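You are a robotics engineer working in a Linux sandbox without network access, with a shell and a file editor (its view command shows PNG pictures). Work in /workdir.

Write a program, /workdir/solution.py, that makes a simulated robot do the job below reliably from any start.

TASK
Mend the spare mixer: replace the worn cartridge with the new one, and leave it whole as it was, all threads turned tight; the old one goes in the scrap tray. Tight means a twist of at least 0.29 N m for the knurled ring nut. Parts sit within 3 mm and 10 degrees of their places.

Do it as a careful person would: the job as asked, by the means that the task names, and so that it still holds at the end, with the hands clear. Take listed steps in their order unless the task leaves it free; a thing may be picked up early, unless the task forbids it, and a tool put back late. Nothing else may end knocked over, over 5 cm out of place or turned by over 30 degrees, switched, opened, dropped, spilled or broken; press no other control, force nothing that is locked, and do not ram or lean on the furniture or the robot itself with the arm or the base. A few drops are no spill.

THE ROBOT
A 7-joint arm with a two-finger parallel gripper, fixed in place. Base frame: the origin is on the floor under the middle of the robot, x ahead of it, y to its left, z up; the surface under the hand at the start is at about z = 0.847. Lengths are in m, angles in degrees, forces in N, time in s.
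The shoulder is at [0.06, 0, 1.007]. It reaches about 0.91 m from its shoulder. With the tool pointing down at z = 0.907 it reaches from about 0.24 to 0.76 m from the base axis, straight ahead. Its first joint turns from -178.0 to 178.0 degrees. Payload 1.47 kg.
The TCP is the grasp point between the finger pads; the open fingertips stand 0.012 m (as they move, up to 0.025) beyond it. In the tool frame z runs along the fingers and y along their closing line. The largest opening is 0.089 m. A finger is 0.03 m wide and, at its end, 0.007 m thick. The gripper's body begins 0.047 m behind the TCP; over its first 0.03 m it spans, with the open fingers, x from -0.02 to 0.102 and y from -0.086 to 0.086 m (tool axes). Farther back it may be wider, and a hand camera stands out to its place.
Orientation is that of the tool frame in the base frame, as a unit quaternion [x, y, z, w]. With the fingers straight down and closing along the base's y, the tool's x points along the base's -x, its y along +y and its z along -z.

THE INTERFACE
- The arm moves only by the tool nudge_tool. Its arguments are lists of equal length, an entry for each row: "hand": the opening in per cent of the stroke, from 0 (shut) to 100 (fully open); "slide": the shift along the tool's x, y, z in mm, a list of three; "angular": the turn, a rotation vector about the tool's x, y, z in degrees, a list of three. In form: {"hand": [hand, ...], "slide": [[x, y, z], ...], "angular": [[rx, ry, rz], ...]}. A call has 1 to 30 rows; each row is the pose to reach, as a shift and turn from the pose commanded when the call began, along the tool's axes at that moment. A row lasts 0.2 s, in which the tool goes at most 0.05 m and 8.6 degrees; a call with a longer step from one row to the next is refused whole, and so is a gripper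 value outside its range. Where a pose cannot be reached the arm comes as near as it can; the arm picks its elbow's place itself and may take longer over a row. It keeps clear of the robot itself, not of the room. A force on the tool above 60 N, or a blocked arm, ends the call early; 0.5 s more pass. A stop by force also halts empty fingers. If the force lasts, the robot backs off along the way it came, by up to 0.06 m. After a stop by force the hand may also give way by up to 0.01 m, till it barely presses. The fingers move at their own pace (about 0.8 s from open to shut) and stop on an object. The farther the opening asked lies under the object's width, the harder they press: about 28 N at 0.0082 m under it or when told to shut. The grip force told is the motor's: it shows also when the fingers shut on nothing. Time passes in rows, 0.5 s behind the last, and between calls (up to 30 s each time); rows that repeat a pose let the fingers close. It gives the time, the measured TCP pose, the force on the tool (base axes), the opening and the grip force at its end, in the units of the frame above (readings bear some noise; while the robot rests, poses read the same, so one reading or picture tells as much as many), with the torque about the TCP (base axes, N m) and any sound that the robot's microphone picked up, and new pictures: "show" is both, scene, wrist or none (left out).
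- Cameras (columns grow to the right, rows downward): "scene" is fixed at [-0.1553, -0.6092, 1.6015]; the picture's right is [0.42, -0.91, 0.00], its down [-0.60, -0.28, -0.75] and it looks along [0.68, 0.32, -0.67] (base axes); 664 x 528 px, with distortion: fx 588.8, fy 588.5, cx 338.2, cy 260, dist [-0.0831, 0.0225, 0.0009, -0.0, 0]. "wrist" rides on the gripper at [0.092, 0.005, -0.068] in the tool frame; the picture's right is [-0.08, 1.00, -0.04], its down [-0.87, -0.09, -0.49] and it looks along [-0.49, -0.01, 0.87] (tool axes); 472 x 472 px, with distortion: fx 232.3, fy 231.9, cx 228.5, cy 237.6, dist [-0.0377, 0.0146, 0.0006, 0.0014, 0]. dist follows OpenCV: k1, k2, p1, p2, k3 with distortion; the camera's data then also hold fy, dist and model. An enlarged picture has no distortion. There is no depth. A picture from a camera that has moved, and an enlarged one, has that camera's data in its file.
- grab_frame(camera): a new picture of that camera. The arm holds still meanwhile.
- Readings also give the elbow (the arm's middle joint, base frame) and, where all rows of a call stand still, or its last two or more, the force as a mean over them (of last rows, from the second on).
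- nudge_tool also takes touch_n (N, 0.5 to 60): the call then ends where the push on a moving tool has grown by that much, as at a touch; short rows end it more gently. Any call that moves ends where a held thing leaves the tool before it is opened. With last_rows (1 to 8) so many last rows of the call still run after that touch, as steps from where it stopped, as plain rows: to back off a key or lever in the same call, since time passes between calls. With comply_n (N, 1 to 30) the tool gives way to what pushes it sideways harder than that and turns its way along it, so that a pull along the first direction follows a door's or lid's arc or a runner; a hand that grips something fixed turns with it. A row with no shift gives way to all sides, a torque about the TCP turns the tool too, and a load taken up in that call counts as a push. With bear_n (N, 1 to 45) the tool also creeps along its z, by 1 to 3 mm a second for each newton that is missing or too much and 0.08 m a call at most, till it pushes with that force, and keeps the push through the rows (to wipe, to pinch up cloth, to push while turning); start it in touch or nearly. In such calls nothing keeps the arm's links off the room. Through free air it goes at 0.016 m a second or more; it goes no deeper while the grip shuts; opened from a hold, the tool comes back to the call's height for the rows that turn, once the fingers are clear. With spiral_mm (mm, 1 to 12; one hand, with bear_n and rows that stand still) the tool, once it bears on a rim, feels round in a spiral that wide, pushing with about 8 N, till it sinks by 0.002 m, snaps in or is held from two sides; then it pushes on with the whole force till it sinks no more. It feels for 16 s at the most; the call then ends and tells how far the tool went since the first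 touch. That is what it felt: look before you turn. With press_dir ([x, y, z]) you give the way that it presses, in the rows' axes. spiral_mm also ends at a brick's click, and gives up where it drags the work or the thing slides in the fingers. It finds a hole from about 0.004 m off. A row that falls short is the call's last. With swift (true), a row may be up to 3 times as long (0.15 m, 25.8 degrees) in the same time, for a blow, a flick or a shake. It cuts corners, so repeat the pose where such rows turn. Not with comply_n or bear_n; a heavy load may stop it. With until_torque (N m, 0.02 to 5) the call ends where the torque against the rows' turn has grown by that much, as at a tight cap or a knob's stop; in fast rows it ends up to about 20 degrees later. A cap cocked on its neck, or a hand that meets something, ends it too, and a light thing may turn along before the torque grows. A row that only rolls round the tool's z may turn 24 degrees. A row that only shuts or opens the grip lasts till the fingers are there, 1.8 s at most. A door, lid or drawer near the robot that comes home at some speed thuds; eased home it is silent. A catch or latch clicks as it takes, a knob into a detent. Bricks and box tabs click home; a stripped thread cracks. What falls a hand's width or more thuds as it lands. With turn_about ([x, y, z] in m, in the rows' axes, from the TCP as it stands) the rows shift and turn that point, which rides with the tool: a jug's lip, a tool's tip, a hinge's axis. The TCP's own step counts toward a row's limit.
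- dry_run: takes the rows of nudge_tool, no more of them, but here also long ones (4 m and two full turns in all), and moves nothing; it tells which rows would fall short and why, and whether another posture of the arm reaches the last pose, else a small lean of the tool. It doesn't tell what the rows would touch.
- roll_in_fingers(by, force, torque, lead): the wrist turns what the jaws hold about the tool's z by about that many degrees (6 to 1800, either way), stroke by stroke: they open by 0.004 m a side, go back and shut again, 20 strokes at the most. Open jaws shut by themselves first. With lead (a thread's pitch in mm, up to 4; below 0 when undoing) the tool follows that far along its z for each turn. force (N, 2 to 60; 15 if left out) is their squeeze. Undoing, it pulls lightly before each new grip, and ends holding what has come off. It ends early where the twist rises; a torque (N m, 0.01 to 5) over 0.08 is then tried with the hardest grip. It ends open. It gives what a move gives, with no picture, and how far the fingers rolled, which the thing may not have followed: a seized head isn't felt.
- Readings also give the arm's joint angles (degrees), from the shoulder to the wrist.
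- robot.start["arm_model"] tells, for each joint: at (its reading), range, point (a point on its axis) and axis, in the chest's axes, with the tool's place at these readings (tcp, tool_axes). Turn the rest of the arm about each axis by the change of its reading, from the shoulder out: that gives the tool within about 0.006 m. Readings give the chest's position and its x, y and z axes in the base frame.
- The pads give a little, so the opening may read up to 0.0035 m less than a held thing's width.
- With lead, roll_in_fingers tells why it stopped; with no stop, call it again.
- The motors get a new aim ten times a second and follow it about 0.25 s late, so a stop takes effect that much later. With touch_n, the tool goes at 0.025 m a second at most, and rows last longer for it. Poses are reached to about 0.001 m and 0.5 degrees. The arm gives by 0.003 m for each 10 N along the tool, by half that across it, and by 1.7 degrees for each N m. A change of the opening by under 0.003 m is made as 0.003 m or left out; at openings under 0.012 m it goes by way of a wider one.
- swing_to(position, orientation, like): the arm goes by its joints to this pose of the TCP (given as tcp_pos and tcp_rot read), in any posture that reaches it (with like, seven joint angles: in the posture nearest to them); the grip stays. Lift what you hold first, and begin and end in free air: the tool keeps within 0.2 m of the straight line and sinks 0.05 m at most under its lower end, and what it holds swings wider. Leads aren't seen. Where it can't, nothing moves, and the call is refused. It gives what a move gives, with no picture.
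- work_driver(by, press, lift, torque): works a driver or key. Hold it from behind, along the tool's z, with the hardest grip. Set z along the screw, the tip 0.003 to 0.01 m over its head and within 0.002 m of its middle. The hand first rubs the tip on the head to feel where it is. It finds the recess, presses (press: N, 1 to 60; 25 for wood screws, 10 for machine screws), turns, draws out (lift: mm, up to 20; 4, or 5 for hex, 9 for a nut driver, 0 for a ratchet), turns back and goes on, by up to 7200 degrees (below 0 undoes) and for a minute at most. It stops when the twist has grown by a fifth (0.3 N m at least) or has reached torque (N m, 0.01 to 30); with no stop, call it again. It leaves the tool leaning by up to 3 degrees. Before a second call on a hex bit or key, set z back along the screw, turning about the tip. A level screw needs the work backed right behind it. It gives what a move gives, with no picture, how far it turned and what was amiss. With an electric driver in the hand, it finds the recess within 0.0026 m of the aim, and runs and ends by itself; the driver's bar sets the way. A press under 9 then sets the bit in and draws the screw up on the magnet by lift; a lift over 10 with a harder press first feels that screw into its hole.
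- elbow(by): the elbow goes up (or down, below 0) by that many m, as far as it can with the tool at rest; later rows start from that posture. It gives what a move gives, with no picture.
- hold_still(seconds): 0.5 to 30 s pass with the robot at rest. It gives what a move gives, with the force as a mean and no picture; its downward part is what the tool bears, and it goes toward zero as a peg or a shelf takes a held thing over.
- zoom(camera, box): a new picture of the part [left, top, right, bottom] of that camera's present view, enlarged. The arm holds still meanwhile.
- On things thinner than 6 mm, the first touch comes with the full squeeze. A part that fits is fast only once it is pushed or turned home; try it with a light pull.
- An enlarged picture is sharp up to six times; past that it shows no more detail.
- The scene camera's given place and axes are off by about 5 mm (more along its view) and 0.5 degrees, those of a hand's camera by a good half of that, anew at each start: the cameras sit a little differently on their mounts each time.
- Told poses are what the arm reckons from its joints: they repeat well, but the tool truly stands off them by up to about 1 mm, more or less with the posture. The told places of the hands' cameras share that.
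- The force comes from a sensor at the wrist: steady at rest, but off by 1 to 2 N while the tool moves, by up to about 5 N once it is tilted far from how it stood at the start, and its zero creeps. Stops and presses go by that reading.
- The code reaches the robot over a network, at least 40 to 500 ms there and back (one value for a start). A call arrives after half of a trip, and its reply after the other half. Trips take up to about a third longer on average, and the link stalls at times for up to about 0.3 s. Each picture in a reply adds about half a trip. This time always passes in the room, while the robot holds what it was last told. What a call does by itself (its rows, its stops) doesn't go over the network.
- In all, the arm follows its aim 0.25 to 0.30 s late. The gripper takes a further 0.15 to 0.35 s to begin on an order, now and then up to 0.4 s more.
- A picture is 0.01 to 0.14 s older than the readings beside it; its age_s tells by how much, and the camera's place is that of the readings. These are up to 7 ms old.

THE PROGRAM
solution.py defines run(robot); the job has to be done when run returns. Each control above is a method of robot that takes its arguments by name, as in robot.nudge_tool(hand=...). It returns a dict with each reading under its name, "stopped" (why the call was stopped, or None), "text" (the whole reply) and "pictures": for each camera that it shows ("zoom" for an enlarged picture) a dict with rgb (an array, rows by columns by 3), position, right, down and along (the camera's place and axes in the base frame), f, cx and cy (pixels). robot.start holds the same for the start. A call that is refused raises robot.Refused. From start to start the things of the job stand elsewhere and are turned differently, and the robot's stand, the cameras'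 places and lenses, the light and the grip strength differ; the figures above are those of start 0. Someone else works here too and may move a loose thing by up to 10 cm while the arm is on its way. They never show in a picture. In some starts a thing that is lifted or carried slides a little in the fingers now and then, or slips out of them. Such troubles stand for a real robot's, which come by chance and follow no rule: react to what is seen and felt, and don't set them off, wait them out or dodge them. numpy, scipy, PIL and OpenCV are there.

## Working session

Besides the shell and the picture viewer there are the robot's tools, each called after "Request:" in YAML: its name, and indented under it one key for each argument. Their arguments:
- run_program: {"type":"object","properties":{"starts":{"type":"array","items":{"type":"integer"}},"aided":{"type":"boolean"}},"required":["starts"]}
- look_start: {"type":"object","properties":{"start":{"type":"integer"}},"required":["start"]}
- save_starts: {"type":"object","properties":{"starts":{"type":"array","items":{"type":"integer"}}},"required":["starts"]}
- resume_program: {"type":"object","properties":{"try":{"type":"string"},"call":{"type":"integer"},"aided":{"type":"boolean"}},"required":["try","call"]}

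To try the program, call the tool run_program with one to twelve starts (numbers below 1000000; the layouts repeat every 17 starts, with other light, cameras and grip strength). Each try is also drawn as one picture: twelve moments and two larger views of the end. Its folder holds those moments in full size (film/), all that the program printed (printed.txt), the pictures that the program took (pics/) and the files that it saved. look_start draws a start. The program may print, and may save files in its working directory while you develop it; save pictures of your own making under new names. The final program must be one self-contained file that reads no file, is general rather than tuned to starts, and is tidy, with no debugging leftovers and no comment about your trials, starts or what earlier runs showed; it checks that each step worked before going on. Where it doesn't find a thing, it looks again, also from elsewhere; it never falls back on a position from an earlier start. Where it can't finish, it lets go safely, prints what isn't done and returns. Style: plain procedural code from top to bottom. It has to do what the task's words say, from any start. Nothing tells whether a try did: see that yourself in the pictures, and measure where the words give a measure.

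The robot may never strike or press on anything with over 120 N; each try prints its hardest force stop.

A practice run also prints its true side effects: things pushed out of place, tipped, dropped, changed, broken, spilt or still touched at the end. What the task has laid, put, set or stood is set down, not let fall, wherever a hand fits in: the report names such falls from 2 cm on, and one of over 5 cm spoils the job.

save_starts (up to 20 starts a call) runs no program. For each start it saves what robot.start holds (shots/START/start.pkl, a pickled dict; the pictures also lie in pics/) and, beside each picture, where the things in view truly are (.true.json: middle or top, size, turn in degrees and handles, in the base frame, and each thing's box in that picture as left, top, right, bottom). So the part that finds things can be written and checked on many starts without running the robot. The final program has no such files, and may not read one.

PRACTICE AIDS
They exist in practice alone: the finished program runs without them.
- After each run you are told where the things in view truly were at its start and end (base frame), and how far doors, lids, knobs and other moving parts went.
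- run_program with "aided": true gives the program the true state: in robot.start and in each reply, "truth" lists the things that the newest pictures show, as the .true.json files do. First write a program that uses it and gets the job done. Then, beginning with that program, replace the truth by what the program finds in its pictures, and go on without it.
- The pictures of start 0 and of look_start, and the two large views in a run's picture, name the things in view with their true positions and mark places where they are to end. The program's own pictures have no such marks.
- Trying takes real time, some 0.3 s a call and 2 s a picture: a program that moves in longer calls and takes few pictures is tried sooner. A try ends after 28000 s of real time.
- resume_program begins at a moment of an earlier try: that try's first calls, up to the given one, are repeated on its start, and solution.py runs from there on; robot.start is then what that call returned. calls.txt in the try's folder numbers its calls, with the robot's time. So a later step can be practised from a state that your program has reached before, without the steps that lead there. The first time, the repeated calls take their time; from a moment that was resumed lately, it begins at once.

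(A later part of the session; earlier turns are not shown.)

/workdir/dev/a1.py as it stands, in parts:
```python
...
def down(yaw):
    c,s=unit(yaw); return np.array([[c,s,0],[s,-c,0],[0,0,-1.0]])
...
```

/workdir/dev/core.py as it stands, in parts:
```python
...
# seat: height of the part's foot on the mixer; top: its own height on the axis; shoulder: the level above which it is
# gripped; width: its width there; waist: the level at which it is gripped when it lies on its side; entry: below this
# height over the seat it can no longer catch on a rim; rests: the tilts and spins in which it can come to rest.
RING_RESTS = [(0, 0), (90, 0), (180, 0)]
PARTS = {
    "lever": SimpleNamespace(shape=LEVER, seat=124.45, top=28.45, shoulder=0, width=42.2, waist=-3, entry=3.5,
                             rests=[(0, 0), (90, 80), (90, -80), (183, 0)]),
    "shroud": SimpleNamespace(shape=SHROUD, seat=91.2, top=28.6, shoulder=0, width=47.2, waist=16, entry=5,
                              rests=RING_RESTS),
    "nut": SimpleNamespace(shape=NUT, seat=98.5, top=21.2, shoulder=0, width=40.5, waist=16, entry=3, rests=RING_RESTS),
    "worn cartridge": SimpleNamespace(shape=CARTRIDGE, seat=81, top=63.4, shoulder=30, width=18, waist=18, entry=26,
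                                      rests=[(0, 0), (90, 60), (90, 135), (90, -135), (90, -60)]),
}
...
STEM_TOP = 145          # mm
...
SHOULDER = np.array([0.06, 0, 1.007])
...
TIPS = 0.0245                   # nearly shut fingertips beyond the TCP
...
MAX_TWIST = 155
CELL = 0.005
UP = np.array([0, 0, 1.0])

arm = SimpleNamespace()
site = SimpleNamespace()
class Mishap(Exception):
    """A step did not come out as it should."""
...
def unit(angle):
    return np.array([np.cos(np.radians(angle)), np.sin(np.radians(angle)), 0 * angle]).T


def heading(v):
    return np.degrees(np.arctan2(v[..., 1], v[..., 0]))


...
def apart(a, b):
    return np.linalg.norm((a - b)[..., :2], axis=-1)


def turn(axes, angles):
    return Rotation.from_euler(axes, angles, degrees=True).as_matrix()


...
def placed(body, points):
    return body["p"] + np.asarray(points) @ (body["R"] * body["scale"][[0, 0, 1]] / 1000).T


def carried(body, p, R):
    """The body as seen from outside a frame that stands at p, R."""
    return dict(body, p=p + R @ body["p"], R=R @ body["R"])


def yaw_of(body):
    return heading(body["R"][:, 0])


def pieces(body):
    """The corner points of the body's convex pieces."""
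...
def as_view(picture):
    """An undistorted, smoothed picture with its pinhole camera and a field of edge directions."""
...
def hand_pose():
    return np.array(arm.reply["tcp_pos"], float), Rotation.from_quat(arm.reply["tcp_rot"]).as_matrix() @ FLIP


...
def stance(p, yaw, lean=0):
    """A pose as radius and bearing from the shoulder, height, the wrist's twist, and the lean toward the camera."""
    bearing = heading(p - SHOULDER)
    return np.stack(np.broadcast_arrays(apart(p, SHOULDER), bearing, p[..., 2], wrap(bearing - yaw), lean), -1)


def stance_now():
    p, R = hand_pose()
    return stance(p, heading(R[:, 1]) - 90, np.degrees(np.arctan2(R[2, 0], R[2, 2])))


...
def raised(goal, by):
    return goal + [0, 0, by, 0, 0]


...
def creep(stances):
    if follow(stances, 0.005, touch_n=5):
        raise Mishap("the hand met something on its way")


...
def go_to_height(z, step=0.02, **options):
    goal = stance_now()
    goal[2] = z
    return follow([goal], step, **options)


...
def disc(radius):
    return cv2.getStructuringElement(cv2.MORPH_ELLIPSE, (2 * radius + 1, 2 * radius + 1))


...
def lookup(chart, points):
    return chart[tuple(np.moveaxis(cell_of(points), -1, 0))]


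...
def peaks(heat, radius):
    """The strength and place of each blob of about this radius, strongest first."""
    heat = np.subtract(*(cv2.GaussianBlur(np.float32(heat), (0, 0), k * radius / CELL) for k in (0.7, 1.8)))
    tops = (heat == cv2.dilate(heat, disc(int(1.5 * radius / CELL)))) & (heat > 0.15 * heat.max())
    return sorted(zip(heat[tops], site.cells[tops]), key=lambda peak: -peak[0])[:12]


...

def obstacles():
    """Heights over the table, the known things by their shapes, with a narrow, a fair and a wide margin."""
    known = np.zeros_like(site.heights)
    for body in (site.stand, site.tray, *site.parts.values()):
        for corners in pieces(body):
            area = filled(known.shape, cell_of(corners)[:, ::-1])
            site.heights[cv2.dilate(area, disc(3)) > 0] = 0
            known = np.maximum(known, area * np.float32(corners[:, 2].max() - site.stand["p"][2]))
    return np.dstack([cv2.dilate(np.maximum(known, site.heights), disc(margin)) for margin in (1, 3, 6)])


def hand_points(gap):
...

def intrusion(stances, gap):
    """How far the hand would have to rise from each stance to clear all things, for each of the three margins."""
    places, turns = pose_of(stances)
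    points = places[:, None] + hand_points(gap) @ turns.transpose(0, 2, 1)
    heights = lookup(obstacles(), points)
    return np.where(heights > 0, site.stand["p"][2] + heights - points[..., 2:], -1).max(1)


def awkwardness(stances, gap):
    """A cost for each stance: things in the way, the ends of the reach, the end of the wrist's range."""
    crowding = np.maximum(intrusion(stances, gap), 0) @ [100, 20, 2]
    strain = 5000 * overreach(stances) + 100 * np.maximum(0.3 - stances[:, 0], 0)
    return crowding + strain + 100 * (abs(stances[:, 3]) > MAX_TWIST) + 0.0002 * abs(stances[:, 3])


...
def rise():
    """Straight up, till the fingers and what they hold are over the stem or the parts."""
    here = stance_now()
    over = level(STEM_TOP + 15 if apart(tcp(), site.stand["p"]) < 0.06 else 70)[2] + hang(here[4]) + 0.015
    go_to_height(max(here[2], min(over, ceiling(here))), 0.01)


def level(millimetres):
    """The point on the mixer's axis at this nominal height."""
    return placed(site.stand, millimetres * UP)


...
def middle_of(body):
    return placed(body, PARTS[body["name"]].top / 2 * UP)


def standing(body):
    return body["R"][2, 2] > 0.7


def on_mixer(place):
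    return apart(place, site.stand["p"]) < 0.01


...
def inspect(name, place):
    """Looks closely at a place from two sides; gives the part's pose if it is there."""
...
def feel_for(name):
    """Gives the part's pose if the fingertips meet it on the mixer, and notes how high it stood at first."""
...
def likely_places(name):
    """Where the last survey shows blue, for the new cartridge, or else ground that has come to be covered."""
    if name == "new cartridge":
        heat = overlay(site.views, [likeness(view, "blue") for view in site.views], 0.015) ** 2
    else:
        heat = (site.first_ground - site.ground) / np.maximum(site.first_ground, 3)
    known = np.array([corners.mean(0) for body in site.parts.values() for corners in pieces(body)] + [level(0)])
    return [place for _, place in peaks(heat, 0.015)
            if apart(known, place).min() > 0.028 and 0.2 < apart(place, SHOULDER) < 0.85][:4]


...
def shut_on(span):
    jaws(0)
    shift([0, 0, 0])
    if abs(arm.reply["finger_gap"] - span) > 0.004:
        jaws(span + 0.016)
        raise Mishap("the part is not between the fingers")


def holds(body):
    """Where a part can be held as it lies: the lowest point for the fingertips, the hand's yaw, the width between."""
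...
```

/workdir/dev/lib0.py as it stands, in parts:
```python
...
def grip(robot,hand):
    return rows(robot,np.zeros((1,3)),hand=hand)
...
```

```bash
cd /workdir && sed -n 860,1300p dev/core.py
```

```text
def find(name):
    """Looks for a part where it was last known to be or, if that is nowhere, wherever the last survey suggests."""
    for place in [middle_of(site.parts[name])] if name in site.parts else likely_places(name):
        body = feel_for(name) if on_mixer(place) else inspect(name, place)
        if body:
            site.parts[name] = body
            return body
    site.parts.pop(name, None)
    raise Mishap(f"the {name} is not where it was looked for")


def gauge_mixer():
    """Sets the heights right by touching the lever."""
    error = (feel_top("lever") + 0.0005 - level(PARTS["lever"].seat + PARTS["lever"].top)[2]) * UP
    if abs(error[2]) > 0.012:
        find_mixer()
        raise Mishap("the lever is not at the height that the pictures gave")
    adopt(dict(site.stand, p=site.stand["p"] + error), np.r_[arm.camera["axes"].T @ error, 0, 0, 0])


def centre_on_shroud():
    """Finds the mixer's axis by letting the shroud draw the shut fingers to itself, two ways."""
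    point = seated("shroud")["p"] + (TIPS + 0.002) * UP
    yaws = yaw_of(site.stand) + np.array([135, 225])
    jaws(width("shroud") + 0.016)
    travel(raised(stance(point, yaws[0]), 0.065))
    for yaw in yaws:
        lower_to(stance(point, yaw))
        shut_on(width("shroud"))
        point = point + unit(yaw + 90) * ((tcp() - point) @ unit(yaw + 90))
        jaws(width("shroud") + 0.016)
    site.stand["p"] = np.array([*point[:2], site.stand["p"][2]])
    site.parts.update({name: seated(name) for name in ("shroud", "nut", "worn cartridge")})


# ---------------------------------------------------------------- handling parts

def width(name):
    return PARTS[name].width * site.stand["scale"][0] / 1000


def shut_on(span):
    jaws(0)
    shift([0, 0, 0])
    if abs(arm.reply["finger_gap"] - span) > 0.004:
        jaws(span + 0.016)
        raise Mishap("the part is not between the fingers")


def holds(body):
    """Where a part can be held as it lies: the lowest point for the fingertips, the hand's yaw, the width between."""
    part, axis, mm = PARTS[body["name"]], body["R"][:, 2], body["scale"] / 1000
    radius, lever = part.shape["lathe"][0][0] * mm[0], body["name"] == "lever"
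    if standing(body):
        offsets = [a for a in range(0, 360, 15) if not lever or abs(unit(a)[1]) < 0.6]
        return [(placed(body, part.shoulder * UP), yaw_of(body) + a, width(body["name"])) for a in offsets]
    if axis[2] < -0.7:
        return [(placed(body, 19 * UP), yaw_of(body) + a, 2 * radius) for a in range(90, 450, 180 if lever else 30)]
    sink = min(radius, 0.016) * UP
    across = [(placed(body, part.waist * UP) - sink, heading(axis) + a, 2 * radius) for a in (0, 180)]
    return across + [(middle_of(body) - sink, heading(axis) + a, part.top * mm[1]) for a in (90, 270)]


def best_grip(body):
    """The stance to take a part in, its width there, and which of its own axes is to be up when it is put down.

    A part is kept level when taken straight from above or with a lean toward the camera, which reaches farther. Taken
    with the opposite lean, it can be tipped by a quarter turn on its way down.
    """
    points, yaws, spans = zip(*holds(body))
    homes = np.zeros(len(yaws))
    if standing(body) and body["name"] != "nut":
        seated_yaws = np.array(yaws) - yaw_of(body) + yaw_of(site.stand)
        homes = awkwardness(stance(level(STEM_TOP), seated_yaws), spans[0] + 0.02)
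    grips = []
    for point, yaw, span, home in zip(points, yaws, spans, homes - homes.min()):
        tolls = {0: home} if on_mixer(point) else {0: home, 30: 8, -28: 12} if standing(body) else {0: 0, 30: 3, -28: 0}
        for lean, toll in tolls.items():
            tips = point + (0.002 + 0.015 * abs(unit(lean)[1])) * UP
            goal = stance(tips + TIPS * turn("ZY", [yaw, -lean])[:, 2], yaw, lean)
            up = body["R"].T @ (unit(yaw) if lean < 0 else UP)
            cost = awkwardness(np.array([goal, raised(goal, 0.05)]), span + 0.02).max() + toll - 2 * up[2]
            cost += 2 * sum(np.allclose(goal, balked, 0, [0.01, 1.5, 0.01, 20, 1]) for balked in site.balked)
            grips.append((cost + 0.002 * abs(lean), goal, span, up))
    return min(grips, key=lambda grip: grip[0])[1:]


def grasp(name):
    """Lifts a part from where it is, and tells whether it now hangs upright and straight in the fingers."""
    body = site.parts.pop(name)
    goal, span, up = best_grip(body)
    site.parts[name] = body
    over = raised(goal, np.vstack(pieces(body))[:, 2].max() + TIPS + 0.016 - goal[2])
    site.balked.append(goal)
    jaws(span + 0.02)
    travel(over)
    lower_to(over)
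    lower_to(goal)
    zero = force_at_rest()
    shut_on(span)
    site.balked.pop()
    p, R = hand_pose()
    arm.load = dict(carried(site.parts.pop(name), -R.T @ p, R.T), up=up)
    if not on_mixer(body["p"]):
        go_to_height(p[2] + 0.03, 0.01)
    elif not pull(p[2] + PARTS[name].entry / 1000 + 0.004, zero):
        ease(zero)
        let_go()
        raise Mishap(f"the {name} does not come off")
    rise()
    return standing(body) and goal[4] == 0


def pick(name):
    """Takes a part up. One that has fallen over, or is hard to get at, is first stood on a free spot."""
    for _ in range(5):
        if on_mixer(find(name)["p"]) and name == "nut":
            unscrew()
        if grasp(name):
            return
        set_aside()
    raise Mishap(f"the {name} does not stand up")


def weigh_up():
    """Sees how the part sits in the fingers."""
    p, R = hand_pose()
    view = close_view(p - 0.012 * R[:, 2], 0.048)
    view = dict(view, eye=R.T @ (view["eye"] - p), axes=R.T @ view["axes"])
    poses = [carried(arm.load, 0, turn("y", pitch)) for pitch in (0, 6, -6, 12, -12, 20, -20)]
    poses = poses[:1] + match([view], poses, grid((0.014, 0.0007), (0, 1), (0.014, 0.0007)), 0.0005)[:2]
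    fits = [refine([view], pose, [0.003, 0.0005, 0.003, 0.005, 0.05, 0.02], 0.002) for pose in poses]
    best = max(fits, key=lambda fit: fit["score"])
    if best["score"] > 0.5:
        arm.load = dict(best, p=best["p"] - middle_of(best) * [0, 1, 0])
    return best["score"] > 0.5


def holding_at(floor, yaws):
    """The stances in which the held part rests on a point, the right way up."""
    up = arm.load["R"] @ arm.load["up"]
    lean = np.degrees(np.arctan2(up[0], up[2]))
    foot = [*(turn("y", -lean) @ middle_of(arm.load))[:2], -hang(lean)]
    return stance(floor - turn("z", np.reshape(yaws, (-1, 1))) @ foot, yaws, lean)


def let_go():
    site.parts[arm.load["name"]] = carried(arm.load, *hand_pose())
    arm.load = None
    jaws(arm.reply["finger_gap"] + 0.02)


def set_down(floor, yaw):
    """Lowers the held part onto a point till it touches, lets go and draws the fingers back."""
    travel(raised(holding_at(floor, yaw)[0], 0.035))
    if weigh_up():
        creep([raised(holding_at(floor, yaw)[0], 0.008)])
    if not follow([raised(holding_at(floor, yaw)[0], -0.012)], 0.002, touch_n=3):
        raise Mishap("there is no ground under the part")
    let_go()
    roll(0, -20)
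    roll(0, -25)
    rise()


def set_aside():
    """Puts the held part on a free spot near the mixer, with room to take it up again."""
    room = cv2.distanceTransform(np.uint8(obstacles()[..., 0] == 0), cv2.DIST_L2, 5)[::3, ::3] * CELL
    spots = site.cells[::3, ::3]
    usable = (room > 0.03) & (apart(spots, site.stand["p"]) < 0.4) & (abs(apart(spots, SHOULDER) - 0.5) < 0.15)
    spots, room, choices = spots[usable], room[usable], []
    if not len(spots):
        raise Mishap("there is no free spot on the table")
    plain = arm.load["R"][2, 2] > 0.9
    toll = apart(spots, site.stand["p"]) + 4 * np.maximum((0.065 if plain else 0.13) - room, 0)
    for twist in range(-90, 91, 30) if plain else (-100, -70, 70, 100):
        yaws = heading(spots - SHOULDER) - twist
        cost = awkwardness(holding_at(spots, yaws), 0.07) + toll
        for lean in () if plain else (0, -28):
            cost += awkwardness(stance(spots + 0.03 * UP, yaws + heading(arm.load["R"][:, 2]), lean), 0.07)
        choices.append((cost.min(), spots[cost.argmin()], yaws[cost.argmin()]))
    set_down(*min(choices, key=lambda choice: choice[0])[1:])


def over_seat():
    """The stance in which the held part would sit on the mixer, turned as it was before. The nut may face any way."""
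    foot = seated(arm.load["name"])["p"]
    if arm.load["name"] != "nut":
        return holding_at(foot, yaw_of(site.stand) - yaw_of(arm.load))[0]
    options = holding_at(foot, yaw_of(site.stand) + np.arange(0, 360, 15))
    return options[(awkwardness(options, 0.06) + 0.002 * abs(options[:, 3] - stance_now()[3])).argmin()]


def put_on():
    """Lowers the held part onto the mixer's axis, feeling its way past the rims, and lets go."""
    name = arm.load["name"]
    hover = level(112 if name == "new cartridge" else STEM_TOP)[2] + 0.008 - seated(name)["p"][2]
    travel(raised(over_seat(), hover + 0.012))
    zero = force_at_rest()
    arm.snapped = False
    for attempt in range(12):
        if not weigh_up() or arm.load["R"][2, 2] < 0.985 or abs(arm.load["p"][0]) > 0.009:
            raise Mishap(f"the {name} has shifted in the fingers")
        p, R = pose_of(over_seat())
        goal = stance(p + 0.0006 * np.sqrt(attempt) * unit(137.5 * attempt),
                      heading(R[:, 0]) + (0, 0, 3, -3)[attempt % 4], over_seat()[4])
        entry = goal[2] + PARTS[name].entry * site.stand["scale"][1] / 1000
        lower_to(raised(goal, hover))
        follow([raised(goal, -0.003)], 0.003, touch_n=5)
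        if push(entry, 12, zero):
            break
        ease(zero)
        go_to_height(goal[2] + hover + 0.005, 0.01)
    else:
        raise Mishap(f"the {name} catches on a rim")
    if name == "new cartridge":
        for twist in (3, -6, 9, -12, 16, -20, 10):
            if push(goal[2] + 0.002, 45, zero):
                break
            ease(zero)
            roll(twist, step=3)
        else:
            raise Mishap("the lug does not find its slot")
    ease(zero)
    let_go()
    site.parts[name] = seated(name)


# ---------------------------------------------------------------- the ring nut

def free_arc():
    """The widest range of the wrist's twist in which the hand clears all things round the nut."""
    twists = np.arange(-120, 121, 10)
    point = level(STEM_TOP) + TIPS * UP
    depth = intrusion(stance(point, heading(point - SHOULDER) - twists), 0.06)[:, 1]
    free = np.r_[0, depth <= max(np.percentile(depth, 25), 0.002), 0]
    starts, ends = np.flatnonzero(np.diff(free) > 0), np.flatnonzero(np.diff(free) < 0)
    widest = np.argmax(ends - starts)
    return twists[starts[widest]], twists[ends[widest] - 1]


def round_nut(twist, lift):
    """Brings the open fingers round the nut, at this twist and this far over its lowest place."""
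    point = level(NUT_TIGHT) + (TIPS + 0.001 + lift) * UP
    jaws(width("nut") + 0.014)
    roll(twist - stance_now()[3])
    lower_to(stance(point, heading(point - SHOULDER) - twist))


def unscrew():
    """Undoes the nut stroke by stroke, till a light tug lifts it."""
    low, high = free_arc()
    zero = force_at_rest()
    for turned in range(0, 3000, high - low):
        round_nut(high, min(turned / 360 * PITCH, 5) / 1000)
        shut_on(width("nut"))
        roll(-10, step=3)
        roll(low - high + 10, (low - high) / 360 * PITCH, step=20)
        before = tcp()[2]
        shift(0.004 * UP)
        free = tcp()[2] > before + 0.0025 and (force() - zero)[2] > -3
        shift(-0.004 * UP)
        if free:
            jaws(width("nut") + 0.014)
            site.parts["nut"] = seated("nut")
            return rise()
    raise Mishap("the nut does not come free")


def tighten():
    """Runs the nut down and tightens it against the wrist's torque reading; gives the torque reached, or 0."""
    low, high = free_arc()
    for _ in range(0, 2400, high - low):
        round_nut(low, 0.002)
        shut_on(width("nut"))
        if roll(high - low, 1 + (high - low) / 360 * PITCH, step=10, until_torque=0.15):
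            break
    for torque in (0.4, 0.4, 0.36, 0.33, 0.31):
        round_nut((low + high) / 2, 0.0005)
        arm.reply = arm.robot.roll_in_fingers(by=60, force=28, torque=torque, lead=PITCH)
        if "rose to the torque" in arm.reply["text"]:
            return torque
    return 0


# ---------------------------------------------------------------- the job

def wake(robot):
    """Reads the start and brings the arm into a posture with the elbow up and the wrist in mid-range."""
    vars(arm).update(robot=robot, reply=robot.start, hand=100.0, load=None, snapped=False, mount=np.zeros(6))
    p, R = hand_pose()
    camera = as_view(robot.start["pictures"]["wrist"])
    arm.camera = dict(camera, eye=R.T @ (camera["eye"] - p), axes=R.T @ camera["axes"])
    arm.high = p[2]
    vars(site).update(stand=None, parts={}, tops={}, balked=[], scene=as_view(robot.start["pictures"]["scene"]))
    site.guesses = first_guesses()
    go_to_height(min(p[2] + 0.05, ceiling(stance_now()) - 0.01))
    radius, bearing, z = stance_now()[:3]
    if not swing(np.array([radius, bearing, z, 0, 0])):
        swing(np.array([0.4, bearing, z, 0, 0]))


def take_off(name):
    pick(name)
    set_aside()


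def scrap(name):
    """Stands a part in the tray, and sees that the tray is still round it."""
    pick(name)
    spots = np.repeat(placed(site.tray, grid((20, 10), (20, 10), (0, 1)) + 4 * UP), 24, 0)
    yaws = np.resize(np.arange(0, 360, 15), len(spots))
    best = np.argmin(awkwardness(raised(holding_at(spots, yaws), 0.03), 0.04) + 5 * apart(spots, site.tray["p"]))
    set_down(spots[best], yaws[best])
    take_stock()
    if not covers(site.tray, site.parts[name]["p"]):
        raise Mishap("the tray has been moved")


def refit(name):
    """Puts a part on and presses it till it stands as low as it, or its forerunner, stood before."""
    pick(name)
    put_on()
    for _ in range(3):
        proud = feel_top(name, press=not arm.snapped) - site.tops[PARTS[name].seat]
        if abs(proud) < (0.002 if arm.snapped or name == "new cartridge" else 0.0006):
            print(f"The {name} is home, {1000 * proud:+.1f} mm off the former height.")
            return
    raise Mishap(f"the {name} does not go home")


def screw_on(name):
    pick(name)
    put_on()
    torque = tighten()
    proud = feel_top(name) - site.tops[PARTS[name].seat]
    if not torque or proud > 0.0015:
        raise Mishap("the nut does not come down tight")
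    print(f"The nut is tightened to {torque} N m, {1000 * proud:+.1f} mm off the former height.")


def back_off():
    if arm.hand == 0 and not arm.load:
        jaws(arm.reply["finger_gap"] + 0.012)
    rise()


def take_stock():
    back_off()
    survey()
    draw_map()


def withdraw():
    if site.stand:
        back_off()
    if arm.load:
        set_aside()
    go_high()


def persist(action, *arguments):
    """Does a step and tells whether it worked. After a mishap it looks the table over, empties the hand and retries."""
    for attempt, swerve in enumerate((0, 0, 0, 8, -8, 4, -4) * 2):
        site.swerve = swerve
        try:
            if attempt and site.stand:
                take_stock()
                if arm.load:
                    set_aside()
            action(*arguments)
            return True
        except (Mishap, arm.robot.Refused) as trouble:
            print(f"Trouble: {trouble}.")
    return False


def run(robot):
    steps = [
        ("find the mixer and the tray", find_mixer),
        ("measure the mixer", gauge_mixer),
        ("find the new cartridge", find, "new cartridge"),
        ("take off the lever", take_off, "lever"),
        ("find the mixer's axis", centre_on_shroud),
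        ("take off the shroud", take_off, "shroud"),
        ("take off the nut", take_off, "nut"),
        ("put the worn cartridge in the tray", scrap, "worn cartridge"),
        ("put in the new cartridge", refit, "new cartridge"),
        ("screw on the nut", screw_on, "nut"),
        ("put on the shroud", refit, "shroud"),
        ("put on the lever", refit, "lever"),
    ]
    wake(robot)
    while steps and persist(*steps[0][1:]):
        steps.pop(0)
    persist(withdraw)
    print(f"Not done: {', '.join(step[0] for step in steps)}." if steps else "The mixer is mended.")
```

```bash
cd /workdir && cat dev/dbg.py dev/drop.py; cat dev/sum.sh dev/rec.sh dev/pr.sh; cat dev/d2.py
```

```text
# ======== debugging wrapper (dev only)
import pickle, time, traceback
np.set_printoptions(precision=1, suppress=True, linewidth=200)
META=[]; DEPTH=[0]; TAG=['']
def state():
    r=arm.reply; s=stance_now()
    return f"t{r['t']:.0f} p{np.array(r['tcp_pos'])*1000} w{s[3]:.0f} l{s[4]:.0f} F{force()} g{r['finger_gap']*1000:.1f} j{r['joint angles'][0]-s[1]:.0f}"
def short(x):
    if isinstance(x,dict) and 'p' in x: return f"<p{x['p']*1000} yaw{yaw_of(x):.1f} tilt{np.degrees(np.arccos(np.clip(x['R'][2,2],-1,1))):.1f} sc{x.get('score',0):.2f}>"
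    if isinstance(x,np.ndarray): return str(np.round(x,4).tolist()) if x.size<8 else 'arr'
    if isinstance(x,tuple): return '('+','.join(short(y) for y in x)+')'
    if isinstance(x,list): return '['+','.join(short(y) for y in x)+']' if len(x)<5 and all(isinstance(y,np.ndarray) for y in x) else 'list'
    if callable(x): return x.__name__
    return f"{x:.4f}" if isinstance(x,float) else str(x)
def traced(fn):
    def w(*a,**k):
        pad=' '*DEPTH[0]; head=f"{fn.__name__}({', '.join(short(x) for x in a)})"; old=TAG[0]; TAG[0]=head
        if fn.__name__ in LOUD: print(pad+'>'+head)
        DEPTH[0]+=1
        try: out=fn(*a,**k)
        finally: DEPTH[0]-=1; TAG[0]=old
        if fn.__name__ not in LOUD: print(pad+head,'=',short(out),state(),short(arm.load) if fn.__name__=='weigh_up' else f"s{site.stand['scale']*100}" if fn.__name__=='adopt' else '')
        return out
    w.__name__=fn.__name__
    return w
LOUD={'persist'}
for _n in 'swing survey fit_mixer adopt inspect likely_places best_grip feel_top centre_on_shroud weigh_up grasp set_down put_on persist free_arc unscrew push pull ease tighten'.split():
    if _n in globals(): globals()[_n]=traced(globals()[_n])
_send=send
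def send(s,t=None,**k):
    try: return _send(s,t,**k)
    finally:
        r=arm.reply; ex=[l for l in r['text'].split('\n') if l.startswith(('heard','stopped')) or 'short' in l]
        txt=' | '.join(ex).replace("the force on the tool changed by as much as was asked; the commanded pose now lies on the row's line, as far along as the tool got","TOUCH")
        if 'pull' in TAG[0] and arm.load: print('    step',arm.load['name'][:4],'' if t is None else t[-1][2],state(),np.array(r['moment'])*100)
        if (ex and not ('TOUCH' in txt and 'heard' not in txt and 'feel_top' in TAG[0])) or np.linalg.norm(force())>8 and ('pull' not in TAG[0] and 'push' not in TAG[0] and 'ease' not in TAG[0] or np.linalg.norm(force())>50): print(' '*DEPTH[0]+'!',txt[:90],state())
_as_view=as_view; TRUTH=[None]
def as_view(p):
    META.append(dict(tag=TAG[0],pic={k:v for k,v in p.items() if k!='rgb'},sum=int(p['rgb'].sum()),mount=arm.mount.copy(),pose=hand_pose(),stand=getattr(site,'stand',None),tray=getattr(site,'tray',None),parts=dict(getattr(site,'parts',{})),load=arm.load,truth=TRUTH[0]))
    return _as_view(p)
_draw_map=draw_map; NM=[0]
def draw_map():
    _draw_map(); raw=site.heights.copy(); NM[0]+=1
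    cv2.imwrite(f'map{NM[0]}.png',cv2.applyColorMap(np.uint8(np.hstack([raw,obstacles()[...,0]])/0.33*255),cv2.COLORMAP_TURBO))
class Spy:
    def __init__(s,r): s.r=r; s.start=r.start; s.Refused=r.Refused
    def __getattr__(s,n):
        def f(**k):
            o=getattr(s.r,n)(**k)
            if n=='elbow': print('    elbow')
            if o.get('truth'):
                TRUTH[0]=o['truth']
                if 'inspect' in TAG[0] and not ('inspect' in META[-1]['tag'] and META[-1]['tag']==TAG[0]):
                    key=TAG[0][8:].split(',')[0]
                    print(' '*DEPTH[0]+'truth',[(t.get('centre'),t.get('yaw'),t.get('tilt')) for t in o['truth'] if key in t['name']])
            return o
        return f
_run=run
def run(robot):
    try: _run(Spy(robot))
    except Exception: traceback.print_exc(file=__import__('sys').stdout)
    pickle.dump(META,open('meta2.pkl','wb'))
    print('cpu',time.process_time()); print(' '*3000)


# ======== forced drops (dev only)
_send2=send; RNG=[None]; DROPS=[0]
def send(s,t=None,**k):
    if RNG[0] is None: RNG[0]=np.random.default_rng(int(arm.robot.start['pictures']['scene']['rgb'].sum()))
    if arm.load and TAG[0].startswith(('set_down','put_on')) and len(s)>9 and not k and DROPS[0]<3:
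        name=arm.load['name']
        if RNG[0].random()<{'lever':0.45,'shroud':0.25,'nut':0.15,'worn cartridge':0.35,'new cartridge':0.6}[name] and abs(stance_now()[4])<5:
            DROPS[0]+=1; n=int(RNG[0].integers(4,len(s)+1)); wide=min(100,100*(arm.reply['finger_gap']+0.012)/OPENING)
            arm.reply=arm.robot.nudge_tool(hand=[0]*(n-3)+[wide]*3,slide=np.asarray(s)[:n].tolist(),angular=np.asarray(t)[:n].tolist())
            print('DROP',name,state())
            _send2([[0,0,0]]); _send2([[0,0,0]]*5)
            print('NOT DROPPED')
    return _send2(s,t,**k)
#!/bin/bash
for d in /workdir/runs/$1_*; do echo "== ${d##*/} $(tail -1 $d/calls.txt)"; grep "^Trouble\|^Not done\|Traceback\|Error" $d/printed.txt | cut -c1-150 | uniq -c;  grep "^The" $d/printed.txt | sed 's/The //; s/ is home,//; s/ mm off the former height.//; s/is tightened to //' | tr '\n' '|'; echo; done
#!/bin/bash
# compact log from first DROP/Trouble on
bash /workdir/dev/pr.sh $1 400 | awk '/^DROP|^Trouble/{on=1} on' | grep -v "step \|swing\|ease(\|survey()\|^ *$\|feel_top\|push(\|pull(\|free_arc\|unscrew\|tighten" | sed -E 's/(inspect|likely_places|best_grip)(.*) t[0-9]+ p\[.*/\1\2/; s/best_grip\(<[^>]*>\)/grip/; s/ F\[[^]]*\] (g[0-9.]+) j-?[0-9]+/ \1/; s/([0-9]\.[0-9]{3})[0-9]/\1/g; s/; the commanded pose.* t([0-9]+) p/ t\1 p/' | uniq | cut -c1-150 | head -${2:-40}
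#!/bin/bash
d=$(ls -d /workdir/runs/* | tail -1); [ -n "$1" ] && d=$(ls -d /workdir/runs/$1*)
echo $d; grep -v "^\[{\|^{" $d/printed.txt | sed "s/joints allow a turn about the tool's z of: \[[^]]*\]//; s/the force on the tool changed by as much as was asked; the commanded pose now lies on the row's line, as far along as the tool got/TOUCH/g" | cut -c1-${2:-260}
import pickle,glob,numpy as np
from PIL import Image
def load(run):
    M=pickle.load(open(f'{run}/meta2.pkl','rb')); P={}
    for f in glob.glob(f'{run}/pics/*.png'):
        im=np.array(Image.open(f).convert('RGB')); P[int(im.sum())]=(im,f)
    for m in M:
        if m['sum'] in P: m['pic']['rgb'],m['file']=P[m['sum']]
    return [m for m in M if 'file' in m]
```

```bash
cd /workdir && cp dev/core.py solution.py && cp dev/core.py dev/core_v3.py && ls runs | tr '\n' ' ' && for d in runs/01[2-7]_*; do if grep -q "slipped out" $d/printed.txt; then echo "== $d"; grep -B3 -A9 "slipped out" $d/printed.txt | grep "grasp(\|left the tool\|Trouble\|inspect\|feel_top\|^ *! " | sed -E 's/; the commanded pose.* t([0-9]+) p/ t\1 p/; s/ F\[[^]]*\]//; s/(inspect.*) t[0-9]+ p\[.*/\1/' | cut -c1-170; fi; done
```

```text
002_start13 003_start0 004_start0 005_start0 006_start0 007_start0 008_start1 008_start16 008_start8 009_start16 010_start16 011_start17 011_start19 011_start20 011_start21 011_start22 011_start23 011_start24 011_start26 011_start27 011_start28 011_start29 011_start30 012_start17 012_start21 012_start24 013_start24 013_start31 013_start32 013_start33 013_start35 013_start36 013_start37 013_start39 013_start40 013_start42 013_start43 013_start44 014_start24 015_start24 015_start31 015_start32 015_start33 015_start34 015_start38 015_start40 015_start41 015_start45 015_start46 015_start47 015_start58 016_start24 016_start41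 016_start54 016_start60 016_start75 016_start92 017_start24 017_start41 017_start75 018_start102 018_start103 018_start104 018_start106 018_start107 018_start108 018_start110 018_start112 == runs/015_start31
 inspect(lever, [0.6197, -0.3218, 0.6548]) = <p[ 619.8 -321.8  663.9] yaw150.4 tilt178.6 sc0.90>
  ! stopped in row 4: the held thing left the tool t800 p[ 625.7 -311.5  701.6] w-89 l-28 g6.1 j5
Trouble: the lever slipped out of the fingers.
 inspect(lever, [0.6148, -0.3313, 0.6419]) = <p[ 615.9 -332.2  641.6] yaw160.9 tilt0.0 sc0.84>
 grasp(lever) = True t867 p[ 615.7 -332.3  743.2] w-11 l-0 g40.5 j-16 
== runs/015_start34
 grasp(nut) = True t353 p[ 491.7 -303.3 1048.1] w-6 l0 g40.4 j-5 
  ! heard: thud | stopped in row 14: the held thing left the tool t357 p[ 582.4  -61.5 1048.8] w-1 l0 g21.6 j-15
Trouble: the nut slipped out of the fingers.
 inspect(nut, [0.6661, 0.1859, 0.848]) = <p[668.2 186.7 848.3] yaw0.5 tilt0.0 sc0.96>
 grasp(nut) = True t441 p[668.6 186.4 959.3] w2 l0 g40.8 j-34 
 grasp(nut) = True t687 p[586.4 -13.9 959.7] w-1 l0 g40.4 j-7 
  ! heard: thud | stopped in row 16: the held thing left the tool t691 p[ 517.7 -262.5 1039.1] w-6 l0 g0.0 j6
Trouble: the nut slipped out of the fingers.
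 feel_top(nut) = 0.9570 t739 p[ 491.5 -303.  1020.5] w-6 l0 g24.8 j-13 
Trouble: the nut is not where it was looked for.
 grasp(nut) = False t1063 p[ 148.  -525.2  968.3] w108 l-28 g41.2 j-67 
  ! stopped in row 18: the held thing left the tool t1068 p[ 150.1 -524.3  968.7] w13 l20 g20.0 j-72
Trouble: the nut slipped out of the fingers.
 inspect(nut, [0.1811, -0.4091, 0.848]) = <p[ 178.2 -410.   848.1] yaw-0.1 tilt0.0 sc0.97>
  ! stopped in row 4: the held thing left the tool t1139 p[ 177.8 -410.2  904.5] w-14 l1 g0.0 j35
Trouble: the nut slipped out of the fingers.
 inspect(nut, [0.1811, -0.4091, 0.848]) = <p[ 176.6 -407.6  847.9] yaw-0.4 tilt0.0 sc0.96>
 grasp(nut) = True t1201 p[ 176.2 -406.8  959.6] w-59 l0 g40.4 j34 
  ! stopped in row 20: TOUCH t1216 p[ 491.  -303.8  972.2] w-51 l-0 g40.4 j14
== runs/015_start47
 grasp(nut) = True t348 p[ 231.7 -516.3  961.8] w6 l0 g38.4 j-9 
  ! heard: thud | stopped in row 21: the held thing left the tool t353 p[ 116.3 -390.7  839.4] w90 l0 g0.0 j-6
Trouble: the nut slipped out of the fingers.
 inspect(nut, [0.1021, -0.2911, 0.7689]) = <p[ 102.6 -290.8  789.7] yaw180.0 tilt179.8 sc0.91>
 grasp(nut) = False t419 p[ 102.3 -302.2  882.5] w8 l-28 g39.3 j5 
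  ! stopped in row 7: TOUCH t431 p[ 503.5 -358.6  800.2] w-72 l61 g39.3 j-20
== runs/016_start75
   ! stopped in row 3: the held thing left the tool t386 p[ 625.7 -396.6  801.4] w2 l-0 g6.9 j-12
Trouble: the worn cartridge slipped out of the fingers.
 feel_top(worn cartridge) = 0.7832 t435 p[ 623.  -395.5  839.4] w-4 l0 g0.0 j-11 
```

```bash
cd /workdir && python3 - <<'EOF'
s=open('dev/core.py').read()
def rep(a,b,n=1):
    global s
    assert s.count(a)==n,(a,s.count(a))
    s=s.replace(a,b)
rep('''# gripped; width: its width there; waist: the level at which it is gripped when it lies on its side; entry: below this
# height over the seat it can no longer catch on a rim; rests: the tilts and spins in which it can come to rest.''',
'''# gripped; width: its width there; waists: levels at which it can be gripped when it lies on its side; entry: below this
# height over the seat it can no longer catch on a rim; rests: the tilts and spins in which it can come to rest.''')
rep('''width=42.2, waist=-3, entry=3.5,''','''width=42.2, waists=[-3], entry=3.5,''')
rep('''width=47.2, waist=16, entry=5,''','''width=47.2, waists=[16, 25, 5], entry=5,''')
rep('''width=40.5, waist=16, entry=3, rests=RING_RESTS),''','''width=40.5, waists=[16, 22, 0], entry=3,
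                           rests=RING_RESTS),''')
rep('''width=18, waist=18, entry=26,
                                      rests=''','''width=18, waists=[18, 28, 8],
                                      entry=26, rests=''')
rep('''    """Heights over the table, the known things by their shapes, with a narrow, a fair and a wide margin."""''',
    '''    """Heights over the table, the known things by their shapes, with a narrow, a fair, a wide and no margin."""''')
rep('''site.stand["p"][2]))
    return np.dstack([cv2.dilate(np.maximum(known, site.heights), disc(margin)) for margin in (1, 3, 6)])''',
'''site.stand["p"][2]))
        if body is site.tray:
            known[cv2.erode(area, disc(2)) > 0] = 0.001
    return np.dstack([cv2.dilate(np.maximum(known, site.heights), disc(margin)) for margin in (1, 3, 6, 0)])''')
rep('''for each of the three margins."""''','''for each of the four margins."""''')
rep('''@ [100, 20, 2]''','''@ [80, 20, 2, 200]''')
rep('''    sink = min(radius, 0.016) * UP
    across = [(placed(body, part.waist * UP) - sink, heading(axis) + a, 2 * radius) for a in (0, 180)]
    return across + [(middle_of(body) - sink, heading(axis) + a, part.top * mm[1]) for a in (90, 270)]
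''','''    sink, yaw = min(radius, 0.016) * UP, heading(axis)
    across = [(placed(body, waist * UP) - sink, yaw + a, 2 * radius) for waist in part.waists for a in (0, 180)]
    return across + [(middle_of(body) - sink + aside * unit(yaw + a), yaw + a, part.top * mm[1])
                     for aside in (0, 0.007, -0.007) for a in (90, 270)]
''')
rep('''    A part is kept level when taken straight from above or with a lean toward the camera, which reaches farther. Taken
    with the opposite lean, it can be tipped by a quarter turn on its way down.
    """
    points, yaws, spans = zip(*holds(body))
    homes = np.zeros(len(yaws))
    if standing(body) and body["name"] != "nut":
        seated_yaws = np.array(yaws) - yaw_of(body) + yaw_of(site.stand)
        homes = awkwardness(stance(level(STEM_TOP), seated_yaws), spans[0] + 0.02)
    grips = []
    for point, yaw, span, home in zip(points, yaws, spans, homes - homes.min()):
        tolls = {0: home} if on_mixer(point) else {0: home, 30: 8, -28: 12} if standing(body) else {0: 0, 30: 3, -28: 0}
        for lean, toll in tolls.items():
            tips = point + (0.002 + 0.015 * abs(unit(lean)[1])) * UP
            goal = stance(tips + TIPS * turn("ZY", [yaw, -lean])[:, 2], yaw, lean)
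            up = body["R"].T @ (unit(yaw) if lean < 0 else UP)
''','''    A leaning hand reaches farther. If it leans away from its camera, it can also tip the part by a quarter turn.
    """
    points, yaws, spans = zip(*holds(body))
    ranks = np.arange(len(yaws)) * (0 if standing(body) else 0.03)
    if standing(body) and body["name"] != "nut":
        seated_yaws = np.array(yaws) - yaw_of(body) + yaw_of(site.stand)
        ranks = awkwardness(stance(level(STEM_TOP), seated_yaws), spans[0] + 0.02)
    grips = []
    for point, yaw, span, rank in zip(points, yaws, spans, ranks - ranks.min()):
        tolls = {0: rank} if on_mixer(point) else {0: rank, 30: 8, -28: 9} if standing(body) else {0: 0, 30: 1, -28: 1}
        for lean, toll in tolls.items():
            tips = point + (0.002 + 0.015 * abs(unit(lean)[1])) * UP
            goal = stance(tips + TIPS * turn("ZY", [yaw, -lean])[:, 2], yaw, lean)
            tipping = lean < 0 and (unit(yaw) - UP) @ body["R"][:, 2] > 0.5
            up = body["R"].T @ (unit(yaw) if tipping else UP)
''')
rep('''.max() + toll - 2 * up[2]''','''.max() + toll - 3 * up[2]''')
rep('''    shut_on(span)
    site.balked.pop()
''','''    shut_on(span)
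''')
rep('''        go_to_height(p[2] + 0.03, 0.01)
    elif not pull''','''        clear_spout()
    elif not pull''')
rep('''        raise Mishap(f"the {name} does not come off")
    rise()
''','''        raise Mishap(f"the {name} does not come off")
    rise()
    site.balked.pop()
''')
rep('''def grasp(name):
''','''def clear_spout():
    """Lifts the held part off the ground. If it reaches under the spout, it is first drawn out sideways."""
    p, R = hand_pose()
    along, aside, _ = site.stand["R"].T
    aside = aside * np.sign((p - level(0)) @ aside)
    corners = np.vstack(pieces(carried(arm.load, p, R))) - level(0)
    depth = 0.018 - (corners @ aside).min()
    if depth > 0 and (corners @ along).max() > 0.02 and (corners @ along).min() < 0.125:
        p = p + 0.003 * UP
        creep(stance(np.array([p, p + depth * aside]), heading(R[:, 1]) - 90, stance_now()[4]))
    go_to_height(p[2] + 0.03, 0.01)


def grasp(name):
''')
rep('''    """Where the last survey shows blue, for the new cartridge, or else ground that has come to be covered."""''',
'''    """Where the last survey shows blue, for the new cartridge, or else ground that has come to be covered.

    Each look in vain makes a place less likely.
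    """''')
rep('''    return [place for _, place in peaks(heat, 0.015)
            if apart(known, place).min() > 0.028 and 0.2 < apart(place, SHOULDER) < 0.85][:4]
''','''    found = [(value * 0.7 ** sum(apart(place, other) < 0.02 for other in site.searched), place)
             for value, place in peaks(heat, 0.015)
             if apart(known, place).min() > 0.028 and 0.2 < apart(place, SHOULDER) < 0.85]
    return [place for _, place in sorted(found, key=lambda peak: -peak[0])[:4]]
''')
rep('''        body = feel_for(name) if on_mixer(place) else inspect(name, place)
        if body:
            site.parts[name] = body
''','''        site.searched.append(place)
        body = feel_for(name) if on_mixer(place) else inspect(name, place)
        if body:
            site.searched.clear()
            site.parts[name] = body
''')
rep('''    vars(site).update(stand=None, parts={}, tops={}, balked=[], scene=as_view(robot.start["pictures"]["scene"]))
''','''    vars(site).update(stand=None, parts={}, tops={}, balked=[], searched=[])
    site.scene = as_view(robot.start["pictures"]["scene"])
''')
open('dev/core.py','w').write(s)
EOF
awk 'length>120' dev/core.py; cat dev/core.py dev/dbg.py dev/drop.py > solution.py; python3 -c "import ast;ast.parse(open('/workdir/solution.py').read())"
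```

```text
(no output)
```

```bash
cd /workdir && python3 - <<'EOF'
s=open('dev/core.py').read()
def rep(a,b,n=1):
    global s
    assert s.count(a)==n,(a,s.count(a))
    s=s.replace(a,b)
rep('''def obstacles():
    """Heights over the table, the known things by their shapes, with a narrow, a fair, a wide and no margin."""''',
'''def obstacles(margins=MARGINS):
    """Heights over the table, the known things by their shapes, once for each margin."""''')
rep('''for margin in (1, 3, 6, 0)])''','''for margin in margins])''')
rep('''CELL = 0.005
''','''CELL = 0.005
MARGINS = (1, 3, 6)             # cells kept round things: narrow, fair and wide
''')
rep('''def intrusion(stances, gap):''','''def intrusion(stances, gap, margins=MARGINS):''')
rep('''for each of the four margins."""''','''for each margin."""''')
rep('''    heights = lookup(obstacles(), points)''','''    heights = lookup(obstacles(margins), points)''')
rep('''@ [80, 20, 2, 200]''','''@ [100, 20, 2]''')
a=s.index('    points, yaws, spans = zip(*holds(body))'); b=s.index('def clear_spout')
s=s[:a]+'''    points, yaws, spans = zip(*holds(body))
    ranks, grips = np.arange(len(yaws)) * (0 if standing(body) else 0.03), []
    if standing(body) and body["name"] != "nut":
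        seated_yaws = np.array(yaws) - yaw_of(body) + yaw_of(site.stand)
        ranks = awkwardness(stance(level(STEM_TOP), seated_yaws), spans[0] + 0.02)
    for point, yaw, span, rank in zip(points, yaws, spans, ranks - ranks.min()):
        tolls = {0: rank, 30: 8, -28: 9} if standing(body) else {0: rank, 30: rank + 1, -28: rank + 1}
        for lean in [0] if on_mixer(point) else tolls:
            tips = point + (0.002 + 0.015 * abs(unit(lean)[1])) * UP
            goal = stance(tips + TIPS * turn("ZY", [yaw, -lean])[:, 2], yaw, lean)
            tipping = lean < 0 and (unit(yaw) - UP) @ body["R"][:, 2] > 0.5
            up = body["R"].T @ (unit(yaw) if tipping else UP)
            cost = awkwardness(np.array([goal, raised(goal, 0.05)]), span + 0.02).max() + tolls[lean] - 3 * up[2]
            cost += 2 * sum(np.allclose(goal, balked, 0, [0.005, 0.5, 0.01, 20, 1]) for balked in site.balked)
            if not on_mixer(point):
                cost += 200 * max(intrusion(goal[None], span + 0.02, [0]).max(), 0)
            grips.append((cost, goal, span, up))
    return min(grips, key=lambda grip: grip[0])[1:]


'''+s[b:]
open('dev/core.py','w').write(s)
EOF
awk 'length>120' dev/core.py; cat dev/core.py dev/dbg.py dev/drop.py > solution.py; python3 -c "import ast;ast.parse(open('/workdir/solution.py').read())"
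```

```text
(no output)
```

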